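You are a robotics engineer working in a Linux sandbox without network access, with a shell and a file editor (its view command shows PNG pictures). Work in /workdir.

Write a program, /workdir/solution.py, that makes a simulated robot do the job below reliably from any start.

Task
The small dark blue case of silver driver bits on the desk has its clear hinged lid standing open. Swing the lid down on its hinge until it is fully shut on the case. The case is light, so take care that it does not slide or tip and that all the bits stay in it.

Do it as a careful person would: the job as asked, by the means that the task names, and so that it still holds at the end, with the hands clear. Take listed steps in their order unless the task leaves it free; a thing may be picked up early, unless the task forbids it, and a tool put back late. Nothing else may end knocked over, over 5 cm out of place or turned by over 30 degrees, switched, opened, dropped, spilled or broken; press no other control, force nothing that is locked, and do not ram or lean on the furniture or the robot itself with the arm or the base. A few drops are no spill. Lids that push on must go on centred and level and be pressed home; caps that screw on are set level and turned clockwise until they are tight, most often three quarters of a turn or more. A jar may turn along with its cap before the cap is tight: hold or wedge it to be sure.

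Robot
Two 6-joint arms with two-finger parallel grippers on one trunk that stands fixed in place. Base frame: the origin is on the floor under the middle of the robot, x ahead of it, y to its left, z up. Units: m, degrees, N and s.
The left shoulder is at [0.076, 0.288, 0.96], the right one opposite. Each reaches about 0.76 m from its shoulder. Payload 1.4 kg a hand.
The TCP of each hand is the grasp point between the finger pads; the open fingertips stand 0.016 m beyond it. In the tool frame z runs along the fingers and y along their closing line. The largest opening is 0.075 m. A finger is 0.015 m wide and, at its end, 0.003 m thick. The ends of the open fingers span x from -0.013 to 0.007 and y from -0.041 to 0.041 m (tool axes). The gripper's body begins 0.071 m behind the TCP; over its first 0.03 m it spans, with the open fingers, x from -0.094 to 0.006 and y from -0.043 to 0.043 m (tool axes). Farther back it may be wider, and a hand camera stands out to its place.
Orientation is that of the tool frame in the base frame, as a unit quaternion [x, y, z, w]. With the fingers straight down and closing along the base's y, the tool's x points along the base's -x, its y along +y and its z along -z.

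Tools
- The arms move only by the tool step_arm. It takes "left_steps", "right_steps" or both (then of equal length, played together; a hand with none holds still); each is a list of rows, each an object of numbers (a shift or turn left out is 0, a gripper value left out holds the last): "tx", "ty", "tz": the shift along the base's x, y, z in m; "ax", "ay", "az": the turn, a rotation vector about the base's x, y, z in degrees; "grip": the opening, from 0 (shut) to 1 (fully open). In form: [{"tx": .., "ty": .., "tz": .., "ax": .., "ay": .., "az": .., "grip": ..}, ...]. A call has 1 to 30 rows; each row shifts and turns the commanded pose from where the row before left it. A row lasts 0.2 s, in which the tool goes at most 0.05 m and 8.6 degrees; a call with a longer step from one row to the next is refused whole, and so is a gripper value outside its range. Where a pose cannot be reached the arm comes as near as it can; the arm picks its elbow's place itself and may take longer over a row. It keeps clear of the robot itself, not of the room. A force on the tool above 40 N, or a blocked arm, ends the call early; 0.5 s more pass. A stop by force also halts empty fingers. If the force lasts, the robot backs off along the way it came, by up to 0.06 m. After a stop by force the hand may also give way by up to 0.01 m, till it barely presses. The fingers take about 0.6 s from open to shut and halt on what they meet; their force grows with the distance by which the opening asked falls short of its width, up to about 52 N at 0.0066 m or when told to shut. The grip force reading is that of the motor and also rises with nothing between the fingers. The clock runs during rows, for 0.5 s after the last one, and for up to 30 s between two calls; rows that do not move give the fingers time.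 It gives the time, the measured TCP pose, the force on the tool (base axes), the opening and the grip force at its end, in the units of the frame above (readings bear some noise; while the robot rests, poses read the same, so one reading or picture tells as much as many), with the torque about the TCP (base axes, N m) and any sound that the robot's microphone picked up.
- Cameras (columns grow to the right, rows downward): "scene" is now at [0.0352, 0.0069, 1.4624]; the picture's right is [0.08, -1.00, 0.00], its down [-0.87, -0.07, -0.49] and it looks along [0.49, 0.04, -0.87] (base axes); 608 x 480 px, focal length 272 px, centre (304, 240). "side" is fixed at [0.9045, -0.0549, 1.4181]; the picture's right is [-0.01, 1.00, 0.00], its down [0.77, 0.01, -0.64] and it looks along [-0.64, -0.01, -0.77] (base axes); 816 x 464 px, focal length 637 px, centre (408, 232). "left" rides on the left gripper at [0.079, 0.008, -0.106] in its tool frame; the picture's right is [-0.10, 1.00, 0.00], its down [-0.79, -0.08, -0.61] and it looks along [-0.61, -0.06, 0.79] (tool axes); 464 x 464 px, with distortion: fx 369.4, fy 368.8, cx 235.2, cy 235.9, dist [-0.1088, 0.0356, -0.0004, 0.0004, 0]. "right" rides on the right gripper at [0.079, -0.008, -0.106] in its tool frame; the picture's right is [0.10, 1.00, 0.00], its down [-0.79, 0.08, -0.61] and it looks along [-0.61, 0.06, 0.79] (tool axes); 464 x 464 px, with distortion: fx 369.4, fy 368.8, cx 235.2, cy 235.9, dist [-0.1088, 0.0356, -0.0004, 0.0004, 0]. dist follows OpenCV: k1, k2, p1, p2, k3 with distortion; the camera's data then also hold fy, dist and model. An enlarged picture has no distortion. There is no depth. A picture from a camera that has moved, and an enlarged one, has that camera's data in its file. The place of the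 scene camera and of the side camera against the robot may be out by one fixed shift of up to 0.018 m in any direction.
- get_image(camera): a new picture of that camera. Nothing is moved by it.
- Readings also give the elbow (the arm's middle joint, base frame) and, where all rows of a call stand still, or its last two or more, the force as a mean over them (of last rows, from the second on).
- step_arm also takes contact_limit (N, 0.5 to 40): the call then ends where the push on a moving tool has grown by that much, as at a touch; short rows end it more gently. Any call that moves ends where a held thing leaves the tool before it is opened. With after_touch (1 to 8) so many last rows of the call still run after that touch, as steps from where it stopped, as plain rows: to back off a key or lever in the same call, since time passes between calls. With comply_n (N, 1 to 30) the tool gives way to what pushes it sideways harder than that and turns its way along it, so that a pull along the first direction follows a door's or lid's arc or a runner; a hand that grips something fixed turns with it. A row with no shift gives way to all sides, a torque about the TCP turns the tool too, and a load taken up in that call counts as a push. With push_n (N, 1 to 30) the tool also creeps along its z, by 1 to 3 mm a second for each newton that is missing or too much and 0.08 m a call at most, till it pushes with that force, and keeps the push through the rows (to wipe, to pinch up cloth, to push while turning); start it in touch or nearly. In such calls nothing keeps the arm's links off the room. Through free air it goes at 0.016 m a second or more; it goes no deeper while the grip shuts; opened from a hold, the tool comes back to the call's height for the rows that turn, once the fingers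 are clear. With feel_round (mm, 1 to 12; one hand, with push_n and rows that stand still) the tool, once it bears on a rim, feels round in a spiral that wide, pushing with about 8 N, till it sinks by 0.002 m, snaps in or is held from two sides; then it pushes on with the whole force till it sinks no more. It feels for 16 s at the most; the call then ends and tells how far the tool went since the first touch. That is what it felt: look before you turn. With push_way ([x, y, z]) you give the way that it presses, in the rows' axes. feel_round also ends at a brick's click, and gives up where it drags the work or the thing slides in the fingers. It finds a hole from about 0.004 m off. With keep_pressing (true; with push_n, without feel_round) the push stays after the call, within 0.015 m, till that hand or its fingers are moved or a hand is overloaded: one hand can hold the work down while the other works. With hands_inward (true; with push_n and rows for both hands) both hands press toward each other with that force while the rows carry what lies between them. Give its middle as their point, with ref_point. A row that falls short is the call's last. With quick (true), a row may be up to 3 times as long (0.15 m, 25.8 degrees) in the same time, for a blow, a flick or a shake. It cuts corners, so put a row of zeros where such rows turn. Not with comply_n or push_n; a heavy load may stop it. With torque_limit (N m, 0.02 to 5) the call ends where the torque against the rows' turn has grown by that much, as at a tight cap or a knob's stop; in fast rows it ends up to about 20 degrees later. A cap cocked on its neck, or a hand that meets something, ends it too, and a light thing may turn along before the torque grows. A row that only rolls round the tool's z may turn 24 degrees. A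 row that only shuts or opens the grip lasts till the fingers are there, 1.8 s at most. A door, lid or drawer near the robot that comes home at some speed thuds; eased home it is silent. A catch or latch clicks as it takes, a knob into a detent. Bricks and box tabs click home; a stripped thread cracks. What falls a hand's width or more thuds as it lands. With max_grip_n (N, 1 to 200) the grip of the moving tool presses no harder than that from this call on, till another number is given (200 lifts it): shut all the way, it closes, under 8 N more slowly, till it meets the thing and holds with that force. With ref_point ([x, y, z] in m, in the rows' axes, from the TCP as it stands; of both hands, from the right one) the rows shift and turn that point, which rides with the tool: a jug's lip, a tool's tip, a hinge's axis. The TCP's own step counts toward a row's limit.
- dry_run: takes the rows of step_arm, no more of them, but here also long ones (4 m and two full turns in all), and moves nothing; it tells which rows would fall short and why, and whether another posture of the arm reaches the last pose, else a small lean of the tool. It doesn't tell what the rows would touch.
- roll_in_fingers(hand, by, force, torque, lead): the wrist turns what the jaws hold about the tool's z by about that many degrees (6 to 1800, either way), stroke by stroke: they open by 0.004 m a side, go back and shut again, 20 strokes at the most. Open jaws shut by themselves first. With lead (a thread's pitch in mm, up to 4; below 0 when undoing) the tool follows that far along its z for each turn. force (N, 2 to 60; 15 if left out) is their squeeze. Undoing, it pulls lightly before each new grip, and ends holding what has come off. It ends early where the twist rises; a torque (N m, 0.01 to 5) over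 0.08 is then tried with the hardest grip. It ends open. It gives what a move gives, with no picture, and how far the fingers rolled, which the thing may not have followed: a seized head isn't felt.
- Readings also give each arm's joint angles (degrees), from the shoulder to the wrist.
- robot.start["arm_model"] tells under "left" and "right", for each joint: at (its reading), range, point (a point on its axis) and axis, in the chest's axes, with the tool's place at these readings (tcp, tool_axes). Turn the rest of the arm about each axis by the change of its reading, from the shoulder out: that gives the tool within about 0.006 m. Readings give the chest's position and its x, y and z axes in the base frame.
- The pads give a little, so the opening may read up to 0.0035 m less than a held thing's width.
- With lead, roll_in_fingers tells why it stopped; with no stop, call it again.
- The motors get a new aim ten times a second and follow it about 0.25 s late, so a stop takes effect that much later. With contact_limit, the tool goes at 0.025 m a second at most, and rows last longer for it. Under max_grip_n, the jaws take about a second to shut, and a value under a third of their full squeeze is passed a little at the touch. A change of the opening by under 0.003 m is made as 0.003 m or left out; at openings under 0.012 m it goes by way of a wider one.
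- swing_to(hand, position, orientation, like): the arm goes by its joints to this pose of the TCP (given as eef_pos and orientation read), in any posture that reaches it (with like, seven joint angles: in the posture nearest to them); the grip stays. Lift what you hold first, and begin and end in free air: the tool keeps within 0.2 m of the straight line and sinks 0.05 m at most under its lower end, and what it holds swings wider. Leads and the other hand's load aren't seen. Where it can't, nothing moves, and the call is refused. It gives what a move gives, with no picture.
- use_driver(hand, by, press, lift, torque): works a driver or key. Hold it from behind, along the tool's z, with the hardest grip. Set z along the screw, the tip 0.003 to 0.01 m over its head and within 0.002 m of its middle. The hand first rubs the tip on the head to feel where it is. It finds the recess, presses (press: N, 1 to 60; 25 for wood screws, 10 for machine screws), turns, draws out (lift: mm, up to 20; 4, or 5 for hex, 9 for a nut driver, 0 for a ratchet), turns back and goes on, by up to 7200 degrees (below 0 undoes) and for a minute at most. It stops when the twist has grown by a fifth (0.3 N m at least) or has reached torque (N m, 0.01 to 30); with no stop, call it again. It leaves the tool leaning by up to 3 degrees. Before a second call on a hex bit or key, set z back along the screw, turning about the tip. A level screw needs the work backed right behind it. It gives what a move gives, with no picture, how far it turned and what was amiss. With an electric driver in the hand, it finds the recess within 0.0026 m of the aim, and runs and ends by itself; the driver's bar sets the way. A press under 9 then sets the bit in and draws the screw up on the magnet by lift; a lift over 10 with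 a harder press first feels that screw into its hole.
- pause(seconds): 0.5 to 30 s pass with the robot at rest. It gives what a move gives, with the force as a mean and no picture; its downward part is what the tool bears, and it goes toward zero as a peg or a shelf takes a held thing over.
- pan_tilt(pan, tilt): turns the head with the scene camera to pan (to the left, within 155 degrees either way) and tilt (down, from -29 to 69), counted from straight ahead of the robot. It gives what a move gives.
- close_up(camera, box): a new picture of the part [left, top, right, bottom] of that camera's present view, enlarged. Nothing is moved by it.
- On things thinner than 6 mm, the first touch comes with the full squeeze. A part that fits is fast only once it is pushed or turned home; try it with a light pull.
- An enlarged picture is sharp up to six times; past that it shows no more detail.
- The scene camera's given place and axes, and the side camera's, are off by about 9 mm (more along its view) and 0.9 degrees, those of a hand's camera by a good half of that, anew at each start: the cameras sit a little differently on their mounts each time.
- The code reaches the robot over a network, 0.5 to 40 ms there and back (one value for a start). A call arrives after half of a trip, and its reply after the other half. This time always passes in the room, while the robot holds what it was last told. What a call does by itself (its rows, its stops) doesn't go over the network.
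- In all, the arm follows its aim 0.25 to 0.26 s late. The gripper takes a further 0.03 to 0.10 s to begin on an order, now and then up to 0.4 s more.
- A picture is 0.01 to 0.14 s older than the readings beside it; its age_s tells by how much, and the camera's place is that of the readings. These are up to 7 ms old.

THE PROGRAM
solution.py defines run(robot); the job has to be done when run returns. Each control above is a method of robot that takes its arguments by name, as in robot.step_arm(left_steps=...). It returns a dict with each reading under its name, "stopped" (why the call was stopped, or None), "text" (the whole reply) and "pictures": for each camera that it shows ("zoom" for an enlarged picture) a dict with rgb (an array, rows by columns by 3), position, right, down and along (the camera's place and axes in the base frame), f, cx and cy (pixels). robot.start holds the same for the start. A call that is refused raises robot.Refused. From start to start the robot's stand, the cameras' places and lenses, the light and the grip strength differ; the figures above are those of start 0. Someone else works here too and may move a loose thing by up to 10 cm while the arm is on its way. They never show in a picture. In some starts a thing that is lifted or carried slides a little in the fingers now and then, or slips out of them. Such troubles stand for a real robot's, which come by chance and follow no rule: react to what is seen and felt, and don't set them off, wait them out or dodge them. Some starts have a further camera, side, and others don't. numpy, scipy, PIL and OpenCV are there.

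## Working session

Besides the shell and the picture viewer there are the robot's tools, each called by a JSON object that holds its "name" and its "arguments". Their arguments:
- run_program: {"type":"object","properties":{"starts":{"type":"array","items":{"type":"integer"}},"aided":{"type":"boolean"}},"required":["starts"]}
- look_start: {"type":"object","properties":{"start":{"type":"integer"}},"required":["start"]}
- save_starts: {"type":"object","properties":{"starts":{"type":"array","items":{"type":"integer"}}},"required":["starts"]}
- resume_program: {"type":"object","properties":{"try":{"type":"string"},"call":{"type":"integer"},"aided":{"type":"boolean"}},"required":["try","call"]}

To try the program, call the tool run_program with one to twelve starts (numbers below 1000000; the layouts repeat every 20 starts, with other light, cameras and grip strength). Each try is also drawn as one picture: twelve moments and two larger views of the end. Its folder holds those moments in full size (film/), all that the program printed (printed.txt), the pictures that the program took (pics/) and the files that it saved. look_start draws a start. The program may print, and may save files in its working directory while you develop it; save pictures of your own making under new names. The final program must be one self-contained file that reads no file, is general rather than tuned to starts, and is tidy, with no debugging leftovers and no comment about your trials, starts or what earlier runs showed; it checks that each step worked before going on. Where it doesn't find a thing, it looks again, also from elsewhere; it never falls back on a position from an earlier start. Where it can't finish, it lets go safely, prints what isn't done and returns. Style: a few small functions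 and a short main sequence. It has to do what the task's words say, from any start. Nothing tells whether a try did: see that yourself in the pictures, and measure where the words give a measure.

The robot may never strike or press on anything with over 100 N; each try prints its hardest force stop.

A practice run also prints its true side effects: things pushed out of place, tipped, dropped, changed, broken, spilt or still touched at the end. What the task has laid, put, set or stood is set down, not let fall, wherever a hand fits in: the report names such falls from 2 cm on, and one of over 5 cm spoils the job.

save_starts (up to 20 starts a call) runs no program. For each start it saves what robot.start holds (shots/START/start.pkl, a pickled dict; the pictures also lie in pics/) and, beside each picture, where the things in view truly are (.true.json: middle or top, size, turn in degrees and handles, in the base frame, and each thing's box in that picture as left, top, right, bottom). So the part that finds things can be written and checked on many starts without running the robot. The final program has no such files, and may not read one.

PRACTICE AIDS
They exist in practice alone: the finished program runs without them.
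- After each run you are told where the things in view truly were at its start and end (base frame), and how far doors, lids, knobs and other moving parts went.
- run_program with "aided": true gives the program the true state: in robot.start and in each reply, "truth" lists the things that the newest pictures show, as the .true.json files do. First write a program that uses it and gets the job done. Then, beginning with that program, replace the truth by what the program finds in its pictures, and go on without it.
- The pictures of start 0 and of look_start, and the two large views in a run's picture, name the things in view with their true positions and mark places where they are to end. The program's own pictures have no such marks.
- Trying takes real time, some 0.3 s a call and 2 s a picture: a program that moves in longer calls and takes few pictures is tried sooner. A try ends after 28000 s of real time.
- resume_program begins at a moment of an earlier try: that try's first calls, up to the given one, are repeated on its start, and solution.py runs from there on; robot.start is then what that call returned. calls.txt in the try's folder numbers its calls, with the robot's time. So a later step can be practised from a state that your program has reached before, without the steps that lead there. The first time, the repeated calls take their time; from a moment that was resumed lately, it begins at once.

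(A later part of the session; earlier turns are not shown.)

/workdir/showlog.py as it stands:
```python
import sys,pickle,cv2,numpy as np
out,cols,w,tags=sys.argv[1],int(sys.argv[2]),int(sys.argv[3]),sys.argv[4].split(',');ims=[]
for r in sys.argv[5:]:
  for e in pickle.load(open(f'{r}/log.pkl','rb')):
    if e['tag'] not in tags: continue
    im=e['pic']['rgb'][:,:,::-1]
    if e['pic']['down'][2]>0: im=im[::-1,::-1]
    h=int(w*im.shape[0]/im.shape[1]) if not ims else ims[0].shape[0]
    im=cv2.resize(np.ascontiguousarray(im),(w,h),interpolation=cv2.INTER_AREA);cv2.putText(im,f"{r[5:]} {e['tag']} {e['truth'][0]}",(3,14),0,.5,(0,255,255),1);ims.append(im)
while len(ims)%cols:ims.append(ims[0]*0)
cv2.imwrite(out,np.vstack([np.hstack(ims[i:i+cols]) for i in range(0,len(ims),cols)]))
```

{"name": "run_program", "arguments": {"starts": [2,4,5,7,8,11], "aided": true}}

```text
start 2: the program ran to its end; ended at 44 s after 48 calls; force stops 0; side effects: none; picture: runs/005_start2/film.png
truly, at the start (base frame, m): driver bit case lid middle [0.581, -0.012, 0.808], turned to 75.0 degrees (shut 0.0, open 100.0); purple cordless drill chuck middle [0.498, -0.337, 0.943], turned to -0.0 degrees (shut 0.0, open 360.0); purple cordless drill trigger middle [0.504, -0.404, 0.901], slid to -0.0 (shut 0.0, open 0.008); black tape roll middle [0.564, -0.236, 0.765], turned 180.0 degrees; purple cordless drill middle [0.505, -0.422, 0.883], turned -175.0 degrees; purple cordless drill direction switch middle [0.507, -0.444, 0.975], turned to 20.0 degrees (shut -20.0, open 20.0); size ten driver bit middle [0.565, -0.066, 0.756], turned 13.0 degrees; size nine driver bit middle [0.566, -0.055, 0.756], turned 15.0 degrees; size eight driver bit middle [0.562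, -0.045, 0.756], turned 14.0 degrees; size seven driver bit middle [0.557, -0.035, 0.756], turned 13.0 degrees; size six driver bit middle [0.558, -0.023, 0.756], turned 15.0 degrees; driver bit case middle [0.555, -0.018, 0.76], turned -76.0 degrees; size five driver bit middle [0.554, -0.013, 0.756], turned 14.0 degrees; size four driver bit middle [0.549, -0.003, 0.756], turned 13.0 degrees; drill battery pack middle [0.505, -0.419, 0.772], turned -175.0 degrees; heat shrink sleeve middle [0.495, 0.183, 0.752], turned -88.0 degrees
truly, at the end (base frame, m): driver bit case lid middle [0.554, -0.018, 0.772], turned to -0.0 degrees (shut 0.0, open 100.0); size seven driver bit middle [0.557, -0.035, 0.756], turned 13.0 degrees; size four driver bit middle [0.549, -0.003, 0.756], turned 13.0 degrees; size five driver bit middle [0.554, -0.013, 0.756], turned 14.0 degrees; driver bit case middle [0.555, -0.018, 0.76], turned -76.0 degrees; size six driver bit middle [0.558, -0.023, 0.756], turned 15.0 degrees; size eight driver bit middle [0.562, -0.045, 0.756], turned 14.0 degrees; size three driver bit middle [0.55, 0.009, 0.756], turned 15.0 degrees; size two driver bit middle [0.546, 0.019, 0.756], turned 14.0 degrees; size nine driver bit middle [0.566, -0.055, 0.756], turned 15.0 degrees; size ten driver bit middle [0.565, -0.066, 0.756], turned 13.0 degrees; size one driver bit middle [0.541, 0.029, 0.756], turned 13.0 degrees; heat shrink sleeve middle [0.503, 0.113, 0.752], turned -114.0 degrees; heat shrink sleeve middle [0.523, 0.116, 0.752], turned -118.0 degrees; heat shrink sleeve middle [0.543, 0.119, 0.752], turned -122.0 degrees; heat shrink sleeve middle [0.563, 0.122, 0.752], turned -126.0 degrees
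truly, parts that move: driver bit case lid turns from 0 (shut) to 100 (open) degrees: 75 at the start, -0 to 75 on the way, -0 at the end; purple cordless drill chuck turns from 0 (shut) to 360 (open) degrees: -0 at the start, -0 to -0 on the way, -0 at the end; purple cordless drill trigger slides from 0 (shut) to 8 (open) mm: -0 at the start, -0 to -0 on the way, -0 at the end; purple cordless drill direction switch turns from -20 (shut) to 20 (open) degrees: 20 at the start, 20 to 20 on the way, 20 at the end
.6, [0.59, -0.01, 0.772], [-0.24, 0.97, 0.0])
t 30.9 cmd [ 0.4528 -0.044   0.8283] err [-0.0006 -0.0017 -0.0046] F [6.0, 4.7, -2.2] None None [] (11.6, [0.59, -0.01, 0.772], [-0.24, 0.97, 0.0])
lowz (11.6, [0.59, -0.01, 0.772], [-0.24, 0.97, 0.0])
lowzz (11.6, [0.59, -0.01, 0.772], [-0.24, 0.97, 0.0])
t 32.2 cmd [ 0.5285 -0.0252  0.8383] err [-0.0015  0.0014  0.0045] F [-7.3, -4.2, 0.5] None None [] (11.6, [0.59, -0.01, 0.772], [-0.24, 0.97, 0.0])
t 33.7 cmd [ 0.5285 -0.0252  0.8003] err [0.0005 0.0028 0.0067] F [-0.5, 0.4, 1.5] None None [] (11.6, [0.59, -0.01, 0.772], [-0.24, 0.97, 0.0])
t 34.4 cmd [ 0.5277 -0.0254  0.7973] err [0.0004 0.0026 0.0076] F [-0.5, 0.5, 2.4] None None [] (11.6, [0.59, -0.01, 0.772], [-0.24, 0.97, 0.0])
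t 35.1 cmd [ 0.5269 -0.0256  0.7943] err [0.0012 0.0031 0.0078] F [0.0, 0.7, 2.2] None None [] (10.9, [0.59, -0.01, 0.772], [-0.24, 0.97, 0.0])
t 35.8 cmd [ 0.5262 -0.0258  0.7913] err [0.0012 0.0028 0.009 ] F [0.1, 0.6, 2.8] None None [] (9.3, [0.59, -0.01, 0.772], [-0.24, 0.97, 0.0])
t 36.5 cmd [ 0.5254 -0.026   0.7883] err [0.0015 0.0025 0.0082] F [0.0, 0.3, 2.1] None None [] (5.5, [0.59, -0.01, 0.772], [-0.24, 0.97, 0.0])
t 37.2 cmd [ 0.5246 -0.0262  0.7853] err [0.001  0.0022 0.0071] F [1.9, 1.3, 1.3] None None [] (1.4, [0.59, -0.01, 0.772], [-0.24, 0.97, 0.0])
t 38.0 cmd [ 0.5238 -0.0264  0.7823] err [0.0015 0.0026 0.0085] F [0.3, 1.2, 2.3] None thud [] (-0.0, [0.59, -0.01, 0.772], [-0.24, 0.97, 0.0])
t 38.7 cmd [ 0.5231 -0.0266  0.7793] err [0.0032 0.0034 0.0112] F [-0.3, 0.3, 2.2] None None [] (-0.0, [0.59, -0.01, 0.772], [-0.24, 0.97, 0.0])
t 39.4 cmd [ 0.5223 -0.0268  0.7763] err [0.0055 0.0052 0.0141] F [2.3, 2.2, 1.9] None None [] (-0.0, [0.59, -0.01, 0.772], [-0.24, 0.97, 0.0])
t 40.1 cmd [ 0.5215 -0.0269  0.7733] err [0.008  0.0055 0.0167] F [-1.0, -0.5, 4.1] None None [] (-0.0, [0.59, -0.01, 0.772], [-0.24, 0.97, 0.0])
t 41.2 cmd [ 0.5335 -0.0269  0.8283] err [-0.0038 -0.0001 -0.0095] F [0.4, 0.3, -3.1] None None [] (-0.0, [0.59, -0.01, 0.772], [-0.24, 0.97, 0.0])
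t 42.7 cmd [ 0.4522 -0.0441  0.8994] err [ 0.0001 -0.0015 -0.0076] F [-3.7, -2.8, -3.0] None None [] (-0.0, [0.59, -0.01, 0.772], [-0.24, 0.97, 0.0])
highz (-0.0, [0.59, -0.01, 0.772], [-0.24, 0.97, 0.0])
t 44.0 cmd [ 0.4528 -0.044   0.8283] err [0.0019 0.0017 0.0056] F [1.3, 0.3, 2.7] None None [] (-0.0, [0.59, -0.01, 0.772], [-0.24, 0.97, 0.0])
lowz (-0.0, [0.59, -0.01, 0.772], [-0.24, 0.97, 0.0])
lowzz (-0.0, [0.59, -0.01, 0.772], [-0.24, 0.97, 0.0])

start 4: the program ran to its end; ended at 45 s after 48 calls; force stops 0; side effects: none; picture: runs/005_start4/film.png
truly, at the start (base frame, m): driver bit case lid middle [0.631, -0.062, 0.808], turned to 75.0 degrees (shut 0.0, open 100.0); purple cordless drill chuck middle [0.548, -0.387, 0.943], turned to -0.0 degrees (shut 0.0, open 360.0); purple cordless drill trigger middle [0.554, -0.454, 0.901], slid to -0.0 (shut 0.0, open 0.008); black tape roll middle [0.614, -0.286, 0.765], turned 180.0 degrees; size ten driver bit middle [0.615, -0.116, 0.756], turned 13.0 degrees; purple cordless drill middle [0.555, -0.472, 0.883], turned -175.0 degrees; size eight driver bit middle [0.612, -0.095, 0.756], turned 14.0 degrees; size nine driver bit middle [0.616, -0.105, 0.756], turned 15.0 degrees; size seven driver bit middle [0.607, -0.085, 0.756], turned 13.0 degrees; size six driver bit middle [0.608, -0.073, 0.756], turned 15.0 degrees; size five driver bit middle [0.604, -0.063, 0.756], turned 14.0 degrees; driver bit case middle [0.605, -0.068, 0.76], turned -76.0 degrees; size four driver bit middle [0.599, -0.053, 0.756], turned 13.0 degrees; purple cordless drill direction switch middle [0.557, -0.494, 0.975], turned to 20.0 degrees (shut -20.0, open 20.0); heat shrink sleeve middle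 [0.545, 0.133, 0.752], turned -88.0 degrees; size three driver bit middle [0.6, -0.041, 0.756], turned 15.0 degrees
truly, at the end (base frame, m): driver bit case lid middle [0.608, -0.067, 0.772], turned to -0.0 degrees (shut 0.0, open 100.0); size seven driver bit middle [0.611, -0.083, 0.756], turned 13.0 degrees; size four driver bit middle [0.603, -0.051, 0.756], turned 13.0 degrees; size five driver bit middle [0.607, -0.062, 0.756], turned 14.0 degrees; driver bit case middle [0.608, -0.067, 0.76], turned -76.0 degrees; size six driver bit middle [0.612, -0.072, 0.756], turned 15.0 degrees; size eight driver bit middle [0.615, -0.093, 0.756], turned 14.0 degrees; size ten driver bit middle [0.618, -0.115, 0.756], turned 13.0 degrees; size nine driver bit middle [0.62, -0.103, 0.756], turned 15.0 degrees; size three driver bit middle [0.604, -0.04, 0.756], turned 15.0 degrees; size two driver bit middle [0.599, -0.03, 0.756], turned 14.0 degrees; size one driver bit middle [0.595, -0.02, 0.756], turned 13.0 degrees; heat shrink sleeve middle [0.553, 0.063, 0.752], turned -114.0 degrees; heat shrink sleeve middle [0.573, 0.066, 0.752], turned -118.0 degrees; heat shrink sleeve middle [0.593, 0.069, 0.752], turned -122.0 degrees; heat shrink sleeve middle [0.613, 0.072, 0.752], turned -126.0 degrees
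truly, parts that move: driver bit case lid turns from 0 (shut) to 100 (open) degrees: 75 at the start, -0 to 75 on the way, -0 at the end; purple cordless drill chuck turns from 0 (shut) to 360 (open) degrees: -0 at the start, -0 to -0 on the way, -0 at the end; purple cordless drill trigger slides from 0 (shut) to 8 (open) mm: -0 at the start, -0 to -0 on the way, -0 at the end; purple cordless drill direction switch turns from -20 (shut) to 20 (open) degrees: 20 at the start, 20 to 20 on the way, 20 at the end; telephone star key slides from 0 (shut) to 3 (open) mm: -0 at the start, -0 to -0 on the way, -0 at the end; telephone seven key slides from 0 (shut) to 3 (open) mm: -0 at the start, -0 to -0 on the way, -0 at the end; telephone four key slides from 0 (shut) to 3 (open) mm: -0 at the start, -0 to -0 on the way, -0 at the end; telephone one key slides from 0 (shut) to 3 (open) mm: -0 at the start, -0 to -0 on the way, -0 at the end
.772], [-0.24, 0.97, 0.0])
t 31.2 cmd [ 0.5028 -0.094   0.8283] err [-0.0017 -0.0022 -0.0064] F [6.7, 1.9, -1.6] None None [] (2.3, [0.64, -0.06, 0.772], [-0.24, 0.97, 0.0])
lowz (2.3, [0.64, -0.06, 0.772], [-0.24, 0.97, 0.0])
lowzz (2.3, [0.64, -0.06, 0.772], [-0.24, 0.97, 0.0])
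t 32.5 cmd [ 0.5785 -0.0752  0.8383] err [-0.0006  0.0007  0.0049] F [-10.0, -4.8, 1.0] None None [] (2.3, [0.64, -0.06, 0.772], [-0.24, 0.97, 0.0])
t 34.1 cmd [ 0.5785 -0.0752  0.8003] err [0.0015 0.0022 0.0094] F [0.6, -0.5, 1.3] None None [] (2.3, [0.64, -0.06, 0.772], [-0.24, 0.97, 0.0])
t 34.8 cmd [ 0.5777 -0.0754  0.7973] err [0.0013 0.0018 0.0091] F [-1.2, 0.0, 2.6] None None [] (2.3, [0.64, -0.06, 0.772], [-0.24, 0.97, 0.0])
t 35.5 cmd [ 0.5769 -0.0756  0.7943] err [0.0015 0.0018 0.0091] F [-1.0, 0.1, 3.4] None None [] (2.3, [0.64, -0.06, 0.772], [-0.24, 0.97, 0.0])
t 36.2 cmd [ 0.5762 -0.0758  0.7913] err [0.0018 0.0019 0.0086] F [0.0, 0.7, 2.8] None None [] (1.7, [0.64, -0.06, 0.772], [-0.24, 0.97, 0.0])
t 37.0 cmd [ 0.5754 -0.076   0.7883] err [0.0031 0.0023 0.0101] F [4.0, 3.0, 1.7] None thud [] (-0.0, [0.64, -0.06, 0.772], [-0.24, 0.97, 0.0])
t 37.7 cmd [ 0.5746 -0.0762  0.7853] err [0.0043 0.0029 0.0126] F [-0.8, 1.0, 2.8] None None [] (-0.0, [0.64, -0.059, 0.772], [-0.24, 0.97, 0.0])
t 38.4 cmd [ 0.5738 -0.0764  0.7823] err [0.0059 0.004  0.0157] F [1.0, 1.9, 3.1] None None [] (-0.0, [0.641, -0.059, 0.772], [-0.24, 0.97, 0.0])
t 39.1 cmd [ 0.5731 -0.0766  0.7793] err [0.0075 0.0042 0.0182] F [-0.7, 0.8, 4.8] None None [] (-0.0, [0.642, -0.059, 0.772], [-0.24, 0.97, 0.0])
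t 39.9 cmd [ 0.5723 -0.0768  0.7763] err [0.0092 0.0051 0.021 ] F [-0.8, 0.5, 5.3] None None [] (-0.0, [0.643, -0.058, 0.772], [-0.24, 0.97, 0.0])
t 40.6 cmd [ 0.5715 -0.0769  0.7733] err [0.011  0.0055 0.0239] F [0.5, 0.6, 4.8] None None [] (-0.0, [0.644, -0.058, 0.772], [-0.24, 0.97, 0.0])
t 41.7 cmd [ 0.5835 -0.0769  0.8283] err [-0.0047 -0.0005 -0.0126] F [-0.3, 0.5, -3.1] None None [] (-0.0, [0.643, -0.058, 0.772], [-0.24, 0.97, 0.0])
t 43.2 cmd [ 0.5022 -0.0941  0.8994] err [-0.003  -0.0031 -0.0102] F [-3.0, -2.2, -2.4] None None [] (-0.0, [0.643, -0.058, 0.772], [-0.24, 0.97, 0.0])
highz (-0.0, [0.643, -0.058, 0.772], [-0.24, 0.97, 0.0])
t 44.6 cmd [ 0.5028 -0.094   0.8283] err [0.0009 0.0003 0.    ] F [4.1, 1.3, 1.1] None None [] (-0.0, [0.643, -0.058, 0.772], [-0.24, 0.97, 0.0])
lowz (-0.0, [0.643, -0.058, 0.772], [-0.24, 0.97, 0.0])
lowzz (-0.0, [0.643, -0.058, 0.772], [-0.24, 0.97, 0.0])

start 5: the program ran to its end; ended at 48 s after 49 calls; force stops 0; side effects: none; picture: runs/005_start5/film.png
truly, at the start (base frame, m): driver bit case lid middle [0.581, 0.038, 0.808], turned to 75.0 degrees (shut 0.0, open 100.0); purple cordless drill chuck middle [0.498, -0.286, 0.943], turned to -0.0 degrees (shut 0.0, open 360.0); heat shrink sleeve middle [0.503, 0.163, 0.752], turned -114.0 degrees; heat shrink sleeve middle [0.495, 0.233, 0.752], turned -88.0 degrees; heat shrink sleeve middle [0.523, 0.166, 0.752], turned -118.0 degrees; heat shrink sleeve middle [0.515, 0.236, 0.752], turned -92.0 degrees; purple cordless drill trigger middle [0.504, -0.354, 0.901], slid to -0.0 (shut 0.0, open 0.008); size one driver bit middle [0.541, 0.079, 0.756], turned 13.0 degrees; heat shrink sleeve middle [0.543, 0.169, 0.752], turned -122.0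 degrees; black tape roll middle [0.564, -0.186, 0.765], turned 180.0 degrees; size two driver bit middle [0.546, 0.069, 0.756], turned 14.0 degrees; heat shrink sleeve middle [0.535, 0.239, 0.752], turned -96.0 degrees; size three driver bit middle [0.55, 0.059, 0.756], turned 15.0 degrees; size four driver bit middle [0.549, 0.047, 0.756], turned 13.0 degrees; size ten driver bit middle [0.565, -0.016, 0.756], turned 13.0 degrees; heat shrink sleeve middle [0.563, 0.172, 0.752], turned -126.0 degrees
truly, at the end (base frame, m): driver bit case lid middle [0.559, 0.035, 0.772], turned to -0.0 degrees (shut 0.0, open 100.0); size seven driver bit middle [0.562, 0.018, 0.756], turned 13.0 degrees; size eight driver bit middle [0.567, 0.008, 0.756], turned 14.0 degrees; size five driver bit middle [0.559, 0.04, 0.756], turned 14.0 degrees; size four driver bit middle [0.555, 0.05, 0.756], turned 13.0 degrees; driver bit case middle [0.56, 0.035, 0.76], turned -76.0 degrees; size six driver bit middle [0.564, 0.03, 0.756], turned 15.0 degrees; size ten driver bit middle [0.57, -0.013, 0.756], turned 13.0 degrees; size nine driver bit middle [0.571, -0.002, 0.756], turned 15.0 degrees; size three driver bit middle [0.556, 0.062, 0.756], turned 15.0 degrees; size two driver bit middle [0.551, 0.072, 0.756], turned 14.0 degrees; size one driver bit middle [0.547, 0.082, 0.756], turned 13.0 degrees; heat shrink sleeve middle [0.503, 0.163, 0.752], turned -114.0 degrees; heat shrink sleeve middle [0.523, 0.166, 0.752], turned -118.0 degrees; heat shrink sleeve middle [0.543, 0.169, 0.752], turned -122.0 degrees; black tape roll middle [0.564, -0.186, 0.765], turned 180.0 degrees
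truly, parts that move: driver bit case lid turns from 0 (shut) to 100 (open) degrees: 75 at the start, -0 to 75 on the way, -0 at the end; purple cordless drill chuck turns from 0 (shut) to 360 (open) degrees: -0 at the start, -0 to -0 on the way, -0 at the end; purple cordless drill trigger slides from 0 (shut) to 8 (open) mm: -0 at the start, -0 to -0 on the way, -0 at the end
9] None None [] (-0.0, [0.59, 0.041, 0.772], [-0.24, 0.97, 0.0])
t 34.2 cmd [0.4528 0.007  0.8283] err [-0.0028  0.0001 -0.0062] F [6.4, 5.6, -2.5] None None [] (-0.0, [0.59, 0.041, 0.772], [-0.24, 0.97, 0.0])
lowz (-0.0, [0.59, 0.041, 0.772], [-0.24, 0.97, 0.0])
lowzz (-0.0, [0.59, 0.041, 0.772], [-0.24, 0.97, 0.0])
t 35.6 cmd [0.5285 0.0258 0.8383] err [-0.0032  0.0021  0.0048] F [-6.4, -5.0, 1.0] None None [] (-0.0, [0.59, 0.041, 0.772], [-0.24, 0.97, 0.0])
t 37.1 cmd [0.5285 0.0258 0.8003] err [-0.0003  0.0037  0.0072] F [-0.2, 0.5, 3.1] None None [] (-0.0, [0.59, 0.041, 0.772], [-0.24, 0.97, 0.0])
t 37.9 cmd [0.5277 0.0256 0.7973] err [0.0004 0.0034 0.008 ] F [0.3, 0.5, 1.5] None None [] (-0.0, [0.59, 0.041, 0.772], [-0.24, 0.97, 0.0])
t 38.6 cmd [0.5269 0.0254 0.7943] err [0.0005 0.0033 0.0092] F [0.7, 0.8, 2.5] None None [] (-0.0, [0.59, 0.041, 0.772], [-0.24, 0.97, 0.0])
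t 39.4 cmd [0.5262 0.0252 0.7913] err [0.0018 0.004  0.0121] F [1.1, 0.5, 2.8] None None [] (-0.0, [0.591, 0.041, 0.772], [-0.24, 0.97, 0.0])
t 40.1 cmd [0.5254 0.025  0.7883] err [0.0035 0.0055 0.0147] F [-2.1, -0.4, 4.6] None None [] (-0.0, [0.592, 0.042, 0.772], [-0.24, 0.97, 0.0])
t 40.8 cmd [0.5246 0.0248 0.7853] err [0.0048 0.0064 0.0179] F [2.1, 2.2, 3.0] None None [] (-0.0, [0.594, 0.043, 0.772], [-0.24, 0.97, 0.0])
t 41.6 cmd [0.5238 0.0246 0.7823] err [0.0057 0.0071 0.0205] F [-0.3, 0.1, 4.8] None None [] (-0.0, [0.594, 0.043, 0.772], [-0.24, 0.97, 0.0])
t 42.3 cmd [0.5231 0.0244 0.7793] err [0.0072 0.0084 0.0236] F [1.5, 1.6, 5.2] None None [] (-0.0, [0.595, 0.044, 0.772], [-0.24, 0.97, 0.0])
t 43.1 cmd [0.5223 0.0242 0.7763] err [0.0094 0.0092 0.0261] F [-2.8, -3.4, 6.3] None None [] (-0.0, [0.597, 0.045, 0.772], [-0.24, 0.97, 0.0])
t 43.8 cmd [0.5215 0.0241 0.7733] err [0.0108 0.009  0.0291] F [-1.7, -0.3, 6.6] None None [] (-0.0, [0.598, 0.045, 0.772], [-0.24, 0.97, 0.0])
t 45.0 cmd [0.5335 0.0241 0.8283] err [-0.0072 -0.0031 -0.0158] F [-0.8, 0.4, -2.8] None None [] (-0.0, [0.595, 0.043, 0.772], [-0.24, 0.97, 0.0])
t 46.5 cmd [0.4522 0.0069 0.8994] err [-0.0026 -0.0018 -0.0085] F [-4.1, -4.0, -1.8] None None [] (-0.0, [0.595, 0.043, 0.772], [-0.24, 0.97, 0.0])
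highz (-0.0, [0.595, 0.043, 0.772], [-0.24, 0.97, 0.0])
t 47.9 cmd [0.4528 0.007  0.8283] err [-0.0011  0.002  -0.001 ] F [2.7, 2.8, 1.0] None None [] (-0.0, [0.595, 0.043, 0.772], [-0.24, 0.97, 0.0])
lowz (-0.0, [0.595, 0.043, 0.772], [-0.24, 0.97, 0.0])
lowzz (-0.0, [0.595, 0.043, 0.772], [-0.24, 0.97, 0.0])

start 7: the program ran to its end; ended at 47 s after 50 calls; force stops 0; side effects: none; picture: runs/005_start7/film.png
truly, at the start (base frame, m): driver bit case lid middle [0.631, -0.012, 0.808], turned to 75.0 degrees (shut 0.0, open 100.0); purple cordless drill chuck middle [0.548, -0.337, 0.943], turned to -0.0 degrees (shut 0.0, open 360.0); purple cordless drill trigger middle [0.554, -0.404, 0.901], slid to -0.0 (shut 0.0, open 0.008); heat shrink sleeve middle [0.553, 0.113, 0.752], turned -114.0 degrees; heat shrink sleeve middle [0.545, 0.183, 0.752], turned -88.0 degrees; purple cordless drill middle [0.555, -0.422, 0.883], turned -175.0 degrees; black tape roll middle [0.614, -0.236, 0.765], turned 180.0 degrees; heat shrink sleeve middle [0.573, 0.116, 0.752], turned -118.0 degrees; heat shrink sleeve middle [0.565, 0.186, 0.752], turned -92.0 degrees; heat shrink sleeve middle [0.593, 0.119, 0.752], turned -122.0 degrees; heat shrink sleeve middle [0.585, 0.189, 0.752], turned -96.0 degrees; size ten driver bit middle [0.615, -0.066, 0.756], turned 13.0 degrees; size one driver bit middle [0.591, 0.029, 0.756], turned 13.0 degrees; size nine driver bit middle [0.616, -0.055, 0.756], turned 15.0 degrees; size eight driver bit middle [0.612, -0.045, 0.756], turned 14.0 degrees; size seven driver bit middle [0.607, -0.035, 0.756], turned 13.0 degrees
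truly, at the end (base frame, m): driver bit case lid middle [0.609, -0.016, 0.772], turned to -0.0 degrees (shut 0.0, open 100.0); size seven driver bit middle [0.613, -0.032, 0.756], turned 13.0 degrees; size four driver bit middle [0.605, 0.0, 0.756], turned 13.0 degrees; size five driver bit middle [0.609, -0.01, 0.756], turned 14.0 degrees; size eight driver bit middle [0.617, -0.042, 0.756], turned 14.0 degrees; driver bit case middle [0.61, -0.016, 0.76], turned -76.0 degrees; size six driver bit middle [0.614, -0.02, 0.756], turned 15.0 degrees; size ten driver bit middle [0.62, -0.064, 0.756], turned 13.0 degrees; size nine driver bit middle [0.622, -0.052, 0.756], turned 15.0 degrees; size three driver bit middle [0.606, 0.011, 0.756], turned 15.0 degrees; size two driver bit middle [0.601, 0.021, 0.756], turned 14.0 degrees; size one driver bit middle [0.597, 0.031, 0.756], turned 13.0 degrees; heat shrink sleeve middle [0.553, 0.113, 0.752], turned -114.0 degrees; heat shrink sleeve middle [0.573, 0.116, 0.752], turned -118.0 degrees; heat shrink sleeve middle [0.593, 0.119, 0.752], turned -122.0 degrees; heat shrink sleeve middle [0.613, 0.122, 0.752], turned -126.0 degrees
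truly, parts that move: driver bit case lid turns from 0 (shut) to 100 (open) degrees: 75 at the start, -0 to 75 on the way, -0 at the end; purple cordless drill chuck turns from 0 (shut) to 360 (open) degrees: -0 at the start, -0 to -0 on the way, -0 at the end; purple cordless drill trigger slides from 0 (shut) to 8 (open) mm: -0 at the start, -0 to -0 on the way, -0 at the end; telephone star key slides from 0 (shut) to 3 (open) mm: -0 at the start, -0 to -0 on the way, -0 at the end
 [-0.24, 0.97, 0.0])
t 33.7 cmd [ 0.5028 -0.044   0.8283] err [-0.002  -0.001  -0.0062] F [5.1, 2.2, -1.1] None None [] (1.4, [0.64, -0.01, 0.772], [-0.24, 0.97, 0.0])
lowz (1.4, [0.64, -0.01, 0.772], [-0.24, 0.97, 0.0])
lowzz (1.4, [0.64, -0.01, 0.772], [-0.24, 0.97, 0.0])
t 35.1 cmd [ 0.5785 -0.0252  0.8383] err [-0.0012  0.0015  0.0057] F [-7.5, -4.1, 1.5] None None [] (1.4, [0.64, -0.01, 0.772], [-0.24, 0.97, 0.0])
t 36.6 cmd [ 0.5785 -0.0252  0.8003] err [-0.0009  0.0037  0.0078] F [-0.6, -0.5, 3.3] None None [] (1.4, [0.64, -0.01, 0.772], [-0.24, 0.97, 0.0])
t 37.3 cmd [ 0.5777 -0.0254  0.7973] err [0.0009 0.0032 0.0093] F [-0.3, 0.0, 1.9] None None [] (1.4, [0.64, -0.01, 0.772], [-0.24, 0.97, 0.0])
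t 38.0 cmd [ 0.5769 -0.0256  0.7943] err [0.0008 0.0038 0.0086] F [-0.9, 0.7, 1.5] None None [] (1.4, [0.64, -0.01, 0.772], [-0.24, 0.97, 0.0])
t 38.8 cmd [ 0.5762 -0.0258  0.7913] err [0.0023 0.0038 0.0091] F [1.6, 1.6, 1.4] None thud [] (-0.0, [0.64, -0.01, 0.772], [-0.24, 0.97, 0.0])
t 39.5 cmd [ 0.5754 -0.026   0.7883] err [0.0043 0.005  0.0117] F [2.9, 1.5, 3.1] None None [] (-0.0, [0.641, -0.009, 0.772], [-0.24, 0.97, 0.0])
t 40.2 cmd [ 0.5746 -0.0262  0.7853] err [0.0062 0.0053 0.0148] F [3.9, 2.1, 2.9] None None [] (-0.0, [0.642, -0.008, 0.772], [-0.24, 0.97, 0.0])
t 41.0 cmd [ 0.5738 -0.0264  0.7823] err [0.0075 0.0059 0.0174] F [1.6, 2.0, 4.1] None None [] (-0.0, [0.643, -0.008, 0.772], [-0.24, 0.97, 0.0])
t 41.7 cmd [ 0.5731 -0.0266  0.7793] err [0.008  0.0072 0.0201] F [1.3, 0.9, 4.6] None None [] (-0.0, [0.644, -0.008, 0.772], [-0.24, 0.97, 0.0])
t 42.4 cmd [ 0.5723 -0.0268  0.7763] err [0.0102 0.0073 0.0228] F [-0.2, -0.8, 5.3] None None [] (-0.0, [0.645, -0.007, 0.772], [-0.24, 0.97, 0.0])
t 43.1 cmd [ 0.5715 -0.0269  0.7733] err [0.0123 0.0085 0.0259] F [1.6, 0.7, 3.7] None None [] (-0.0, [0.646, -0.006, 0.772], [-0.24, 0.97, 0.0])
t 44.3 cmd [ 0.5835 -0.0269  0.8283] err [-0.0053  0.0026 -0.0149] F [3.7, 3.0, -4.1] None None [] (-0.0, [0.645, -0.007, 0.772], [-0.24, 0.97, 0.0])
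t 45.8 cmd [ 0.5022 -0.0441  0.8994] err [ 0.002   0.0001 -0.008 ] F [5.0, 2.0, -0.5] None None [] (-0.0, [0.645, -0.007, 0.772], [-0.24, 0.97, 0.0])
highz (-0.0, [0.645, -0.007, 0.772], [-0.24, 0.97, 0.0])
t 47.2 cmd [ 0.5028 -0.044   0.8283] err [ 0.0009  0.001  -0.0007] F [3.4, 1.1, 0.7] None None [] (-0.0, [0.645, -0.007, 0.772], [-0.24, 0.97, 0.0])
lowz (-0.0, [0.645, -0.007, 0.772], [-0.24, 0.97, 0.0])
lowzz (-0.0, [0.645, -0.007, 0.772], [-0.24, 0.97, 0.0])

start 8: the program ran to its end; ended at 44 s after 47 calls; force stops 0; side effects: none; picture: runs/005_start8/film.png
truly, at the start (base frame, m): driver bit case lid middle [0.631, -0.062, 0.808], turned to 75.0 degrees (shut 0.0, open 100.0); purple cordless drill chuck middle [0.548, -0.387, 0.943], turned to -0.0 degrees (shut 0.0, open 360.0); purple cordless drill trigger middle [0.554, -0.454, 0.901], slid to -0.0 (shut 0.0, open 0.008); black tape roll middle [0.614, -0.286, 0.765], turned 180.0 degrees; size ten driver bit middle [0.615, -0.116, 0.756], turned 13.0 degrees; size seven driver bit middle [0.607, -0.085, 0.756], turned 13.0 degrees; size eight driver bit middle [0.612, -0.095, 0.756], turned 14.0 degrees; size nine driver bit middle [0.616, -0.105, 0.756], turned 15.0 degrees; size six driver bit middle [0.608, -0.073, 0.756], turned 15.0 degrees; size five driver bit middle [0.604, -0.063, 0.756], turned 14.0 degrees; size four driver bit middle [0.599, -0.053, 0.756], turned 13.0 degrees; driver bit case middle [0.605, -0.068, 0.76], turned -76.0 degrees; size three driver bit middle [0.6, -0.041, 0.756], turned 15.0 degrees; purple cordless drill middle [0.555, -0.472, 0.883], turned -175.0 degrees; size two driver bit middle [0.596, -0.031, 0.756], turned 14.0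 degrees; size one driver bit middle [0.591, -0.021, 0.756], turned 13.0 degrees
truly, at the end (base frame, m): driver bit case lid middle [0.604, -0.068, 0.772], turned to -0.0 degrees (shut 0.0, open 100.0); size four driver bit middle [0.599, -0.053, 0.756], turned 13.0 degrees; size seven driver bit middle [0.607, -0.085, 0.756], turned 13.0 degrees; size five driver bit middle [0.604, -0.063, 0.756], turned 14.0 degrees; driver bit case middle [0.605, -0.068, 0.76], turned -76.0 degrees; size six driver bit middle [0.608, -0.073, 0.756], turned 15.0 degrees; size eight driver bit middle [0.612, -0.095, 0.756], turned 14.0 degrees; size three driver bit middle [0.6, -0.041, 0.756], turned 15.0 degrees; size two driver bit middle [0.596, -0.031, 0.756], turned 14.0 degrees; size one driver bit middle [0.591, -0.021, 0.756], turned 13.0 degrees; size nine driver bit middle [0.616, -0.105, 0.756], turned 15.0 degrees; size ten driver bit middle [0.615, -0.116, 0.756], turned 13.0 degrees; heat shrink sleeve middle [0.553, 0.063, 0.752], turned -114.0 degrees; heat shrink sleeve middle [0.573, 0.066, 0.752], turned -118.0 degrees; heat shrink sleeve middle [0.593, 0.069, 0.752], turned -122.0 degrees; heat shrink sleeve middle [0.613, 0.072, 0.752], turned -126.0 degrees
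truly, parts that move: driver bit case lid turns from 0 (shut) to 100 (open) degrees: 75 at the start, -0 to 75 on the way, -0 at the end; purple cordless drill chuck turns from 0 (shut) to 360 (open) degrees: -0 at the start, -0 to -0 on the way, -0 at the end; purple cordless drill trigger slides from 0 (shut) to 8 (open) mm: -0 at the start, -0 to -0 on the way, -0 at the end; purple cordless drill direction switch turns from -20 (shut) to 20 (open) degrees: 20 at the start, 20 to 20 on the way, 20 at the end; telephone star key slides from 0 (shut) to 3 (open) mm: -0 at the start, -0 to -0 on the way, -0 at the end; telephone seven key slides from 0 (shut) to 3 (open) mm: -0 at the start, -0 to -0 on the way, -0 at the end; telephone four key slides from 0 (shut) to 3 (open) mm: -0 at the start, -0 to -0 on the way, -0 at the end; telephone one key slides from 0 (shut) to 3 (open) mm: -0 at the start, -0 to -0 on the way, -0 at the end
.8, [0.64, -0.06, 0.772], [-0.24, 0.97, 0.0])
t 30.0 cmd [ 0.5028 -0.094   0.8283] err [ 0.0005 -0.001  -0.0051] F [4.8, 1.9, -0.6] None None [] (14.8, [0.64, -0.06, 0.772], [-0.24, 0.97, 0.0])
lowz (14.8, [0.64, -0.06, 0.772], [-0.24, 0.97, 0.0])
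lowzz (14.8, [0.64, -0.06, 0.772], [-0.24, 0.97, 0.0])
t 31.4 cmd [ 0.5785 -0.0752  0.8383] err [-0.0017  0.0018  0.0037] F [-6.5, -2.3, 0.7] None None [] (14.8, [0.64, -0.06, 0.772], [-0.24, 0.97, 0.0])
t 32.9 cmd [ 0.5785 -0.0752  0.8003] err [0.0004 0.0026 0.0086] F [-0.3, 1.1, 1.6] None None [] (14.8, [0.64, -0.06, 0.772], [-0.24, 0.97, 0.0])
t 33.6 cmd [ 0.5777 -0.0754  0.7973] err [0.0015 0.003  0.0092] F [-0.6, 0.5, 2.4] None None [] (14.8, [0.64, -0.06, 0.772], [-0.24, 0.97, 0.0])
t 34.4 cmd [ 0.5769 -0.0756  0.7943] err [0.0012 0.0029 0.0095] F [-2.1, -0.5, 3.2] None None [] (14.8, [0.64, -0.06, 0.772], [-0.24, 0.97, 0.0])
t 35.1 cmd [ 0.5762 -0.0758  0.7913] err [0.0021 0.0031 0.0089] F [3.6, 2.1, 1.1] None None [] (12.9, [0.64, -0.06, 0.772], [-0.24, 0.97, 0.0])
t 35.8 cmd [ 0.5754 -0.076   0.7883] err [0.0024 0.0028 0.0095] F [0.1, 0.0, 2.4] None None [] (10.9, [0.64, -0.06, 0.772], [-0.24, 0.97, 0.0])
t 36.6 cmd [ 0.5746 -0.0762  0.7853] err [0.002  0.0027 0.009 ] F [-0.4, -0.6, 2.3] None None [] (7.5, [0.64, -0.06, 0.772], [-0.24, 0.97, 0.0])
t 37.3 cmd [ 0.5738 -0.0764  0.7823] err [0.0029 0.0028 0.0094] F [0.2, -0.1, 2.9] None None [] (5.2, [0.64, -0.06, 0.772], [-0.24, 0.97, 0.0])
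t 38.0 cmd [ 0.5731 -0.0766  0.7793] err [0.0024 0.0027 0.009 ] F [1.7, 1.0, 1.4] None None [] (1.6, [0.64, -0.06, 0.772], [-0.24, 0.97, 0.0])
t 38.8 cmd [ 0.5723 -0.0768  0.7763] err [0.0034 0.003  0.0102] F [0.3, 0.6, 1.5] None thud [] (-0.0, [0.64, -0.06, 0.772], [-0.24, 0.97, 0.0])
t 39.5 cmd [ 0.5715 -0.0769  0.7733] err [0.0053 0.0034 0.0126] F [0.5, 0.5, 2.6] None None [] (-0.0, [0.64, -0.06, 0.772], [-0.24, 0.97, 0.0])
t 40.6 cmd [ 0.5835 -0.0769  0.8283] err [-0.0045  0.0023 -0.0096] F [3.2, 2.2, -2.5] None None [] (-0.0, [0.64, -0.06, 0.772], [-0.24, 0.97, 0.0])
t 42.1 cmd [ 0.5022 -0.0941  0.8994] err [-0.0006 -0.0022 -0.0087] F [7.0, 1.4, -0.9] None None [] (-0.0, [0.64, -0.06, 0.772], [-0.24, 0.97, 0.0])
highz (-0.0, [0.64, -0.06, 0.772], [-0.24, 0.97, 0.0])
t 43.5 cmd [ 0.5028 -0.094   0.8283] err [0.0012 0.0007 0.0031] F [2.5, 1.3, 0.9] None None [] (-0.0, [0.64, -0.06, 0.772], [-0.24, 0.97, 0.0])
lowz (-0.0, [0.64, -0.06, 0.772], [-0.24, 0.97, 0.0])
lowzz (-0.0, [0.64, -0.06, 0.772], [-0.24, 0.97, 0.0])

start 11: the program ran to its end; ended at 47 s after 49 calls; force stops 0; side effects: none; picture: runs/005_start11/film.png
truly, at the start (base frame, m): driver bit case lid middle [0.631, -0.012, 0.808], turned to 75.0 degrees (shut 0.0, open 100.0); purple cordless drill chuck middle [0.548, -0.337, 0.943], turned to -0.0 degrees (shut 0.0, open 360.0); purple cordless drill trigger middle [0.554, -0.404, 0.901], slid to -0.0 (shut 0.0, open 0.008); size seven driver bit middle [0.607, -0.035, 0.756], turned 13.0 degrees; size ten driver bit middle [0.615, -0.066, 0.756], turned 13.0 degrees; size eight driver bit middle [0.612, -0.045, 0.756], turned 14.0 degrees; size four driver bit middle [0.599, -0.003, 0.756], turned 13.0 degrees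; size five driver bit middle [0.604, -0.013, 0.756], turned 14.0 degrees; size nine driver bit middle [0.616, -0.055, 0.756], turned 15.0 degrees; size six driver bit middle [0.608, -0.023, 0.756], turned 15.0 degrees; driver bit case middle [0.605, -0.018, 0.76], turned -76.0 degrees; black tape roll middle [0.614, -0.236, 0.765], turned 180.0 degrees; size three driver bit middle [0.6, 0.009, 0.756], turned 15.0 degrees; size two driver bit middle [0.596, 0.019, 0.756], turned 14.0 degrees; size one driver bit middle [0.591, 0.029, 0.756], turned 13.0 degrees; heat shrink sleeve middle [0.553, 0.113, 0.752], turned -114.0 degrees
truly, at the end (base frame, m): driver bit case lid middle [0.607, -0.017, 0.772], turned to -0.0 degrees (shut 0.0, open 100.0); size seven driver bit middle [0.61, -0.033, 0.756], turned 13.0 degrees; size four driver bit middle [0.602, -0.002, 0.756], turned 13.0 degrees; size five driver bit middle [0.606, -0.012, 0.756], turned 14.0 degrees; driver bit case middle [0.608, -0.017, 0.76], turned -76.0 degrees; size six driver bit middle [0.611, -0.022, 0.756], turned 15.0 degrees; size eight driver bit middle [0.614, -0.043, 0.756], turned 14.0 degrees; size ten driver bit middle [0.618, -0.065, 0.756], turned 13.0 degrees; size nine driver bit middle [0.619, -0.053, 0.756], turned 15.0 degrees; size three driver bit middle [0.603, 0.01, 0.756], turned 15.0 degrees; size two driver bit middle [0.598, 0.02, 0.756], turned 14.0 degrees; size one driver bit middle [0.594, 0.03, 0.756], turned 13.0 degrees; heat shrink sleeve middle [0.553, 0.113, 0.752], turned -114.0 degrees; heat shrink sleeve middle [0.573, 0.116, 0.752], turned -118.0 degrees; heat shrink sleeve middle [0.593, 0.119, 0.752], turned -122.0 degrees; heat shrink sleeve middle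 [0.613, 0.122, 0.752], turned -126.0 degrees
truly, parts that move: driver bit case lid turns from 0 (shut) to 100 (open) degrees: 75 at the start, -0 to 75 on the way, -0 at the end; purple cordless drill chuck turns from 0 (shut) to 360 (open) degrees: -0 at the start, -0 to -0 on the way, -0 at the end; purple cordless drill trigger slides from 0 (shut) to 8 (open) mm: -0 at the start, -0 to -0 on the way, -0 at the end; purple cordless drill direction switch turns from -20 (shut) to 20 (open) degrees: 20 at the start, 20 to 20 on the way, 20 at the end; telephone star key slides from 0 (shut) to 3 (open) mm: -0 at the start, -0 to -0 on the way, -0 at the end
 0.772], [-0.24, 0.97, 0.0])
t 33.4 cmd [ 0.5028 -0.044   0.8283] err [-0.0006 -0.0004 -0.0072] F [6.1, 3.4, -1.5] None None [] (0.1, [0.64, -0.01, 0.772], [-0.24, 0.97, 0.0])
lowz (0.1, [0.64, -0.01, 0.772], [-0.24, 0.97, 0.0])
lowzz (0.1, [0.64, -0.01, 0.772], [-0.24, 0.97, 0.0])
t 34.8 cmd [ 0.5785 -0.0252  0.8383] err [-0.0012  0.0015  0.0039] F [-1.6, -0.5, 0.6] None None [] (0.1, [0.64, -0.01, 0.772], [-0.24, 0.97, 0.0])
t 36.3 cmd [ 0.5785 -0.0252  0.8003] err [0.0008 0.0029 0.0084] F [-0.6, 0.4, 1.9] None None [] (0.1, [0.64, -0.01, 0.772], [-0.24, 0.97, 0.0])
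t 37.0 cmd [ 0.5777 -0.0254  0.7973] err [0.0013 0.0031 0.0097] F [0.2, 0.8, 1.8] None None [] (0.1, [0.64, -0.01, 0.772], [-0.24, 0.97, 0.0])
t 37.7 cmd [ 0.5769 -0.0256  0.7943] err [0.0008 0.0024 0.0072] F [-0.4, 0.1, 2.9] None None [] (0.1, [0.64, -0.01, 0.772], [-0.24, 0.97, 0.0])
t 38.5 cmd [ 0.5762 -0.0258  0.7913] err [0.0007 0.0022 0.0077] F [-0.8, 1.1, 2.1] None None [] (0.1, [0.64, -0.01, 0.772], [-0.24, 0.97, 0.0])
t 39.2 cmd [ 0.5754 -0.026   0.7883] err [0.0011 0.0024 0.0087] F [0.0, 0.6, 1.3] None None [] (-0.0, [0.64, -0.01, 0.772], [-0.24, 0.97, 0.0])
t 39.9 cmd [ 0.5746 -0.0262  0.7853] err [0.0023 0.0031 0.0116] F [-0.1, 1.6, 3.1] None None [] (-0.0, [0.64, -0.009, 0.772], [-0.24, 0.97, 0.0])
t 40.6 cmd [ 0.5738 -0.0264  0.7823] err [0.0036 0.0039 0.0141] F [2.5, 2.0, 2.8] None None [] (-0.0, [0.641, -0.009, 0.772], [-0.24, 0.97, 0.0])
t 41.4 cmd [ 0.5731 -0.0266  0.7793] err [0.0051 0.0048 0.017 ] F [1.5, 1.3, 2.9] None None [] (-0.0, [0.642, -0.008, 0.772], [-0.24, 0.97, 0.0])
t 42.1 cmd [ 0.5723 -0.0268  0.7763] err [0.0063 0.0057 0.02  ] F [2.3, 1.2, 3.4] None None [] (-0.0, [0.643, -0.008, 0.772], [-0.24, 0.97, 0.0])
t 42.8 cmd [ 0.5715 -0.0269  0.7733] err [0.0105 0.0071 0.0225] F [0.1, 0.3, 3.3] None None [] (-0.0, [0.643, -0.008, 0.772], [-0.24, 0.97, 0.0])
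t 43.9 cmd [ 0.5835 -0.0269  0.8283] err [-0.0071  0.0003 -0.0154] F [4.1, 3.9, -4.4] None None [] (-0.0, [0.642, -0.008, 0.772], [-0.24, 0.97, 0.0])
t 45.4 cmd [ 0.5022 -0.0441  0.8994] err [-0.0013 -0.0015 -0.0111] F [0.3, -0.4, -3.0] None None [] (-0.0, [0.642, -0.008, 0.772], [-0.24, 0.97, 0.0])
highz (-0.0, [0.642, -0.008, 0.772], [-0.24, 0.97, 0.0])
t 46.8 cmd [ 0.5028 -0.044   0.8283] err [-0.0001  0.0003 -0.0021] F [1.3, 0.6, 0.9] None None [] (-0.0, [0.642, -0.008, 0.772], [-0.24, 0.97, 0.0])
lowz (-0.0, [0.642, -0.008, 0.772], [-0.24, 0.97, 0.0])
lowzz (-0.0, [0.642, -0.008, 0.772], [-0.24, 0.97, 0.0])
```

```bash
cd /workdir; ls runs
```

```text
002_start0
003_start0
004_start1
004_start3
005_start11
005_start2
005_start4
005_start5
005_start7
005_start8
```

```bash
cd /workdir; python3 showlog.py a.png 6 320 lowzz runs/005_*;python3 showlog.py b.png 6 320 scenez,viewz,hover,highz runs/005_start{2,4,5,7}
```

```text
(no output)
```

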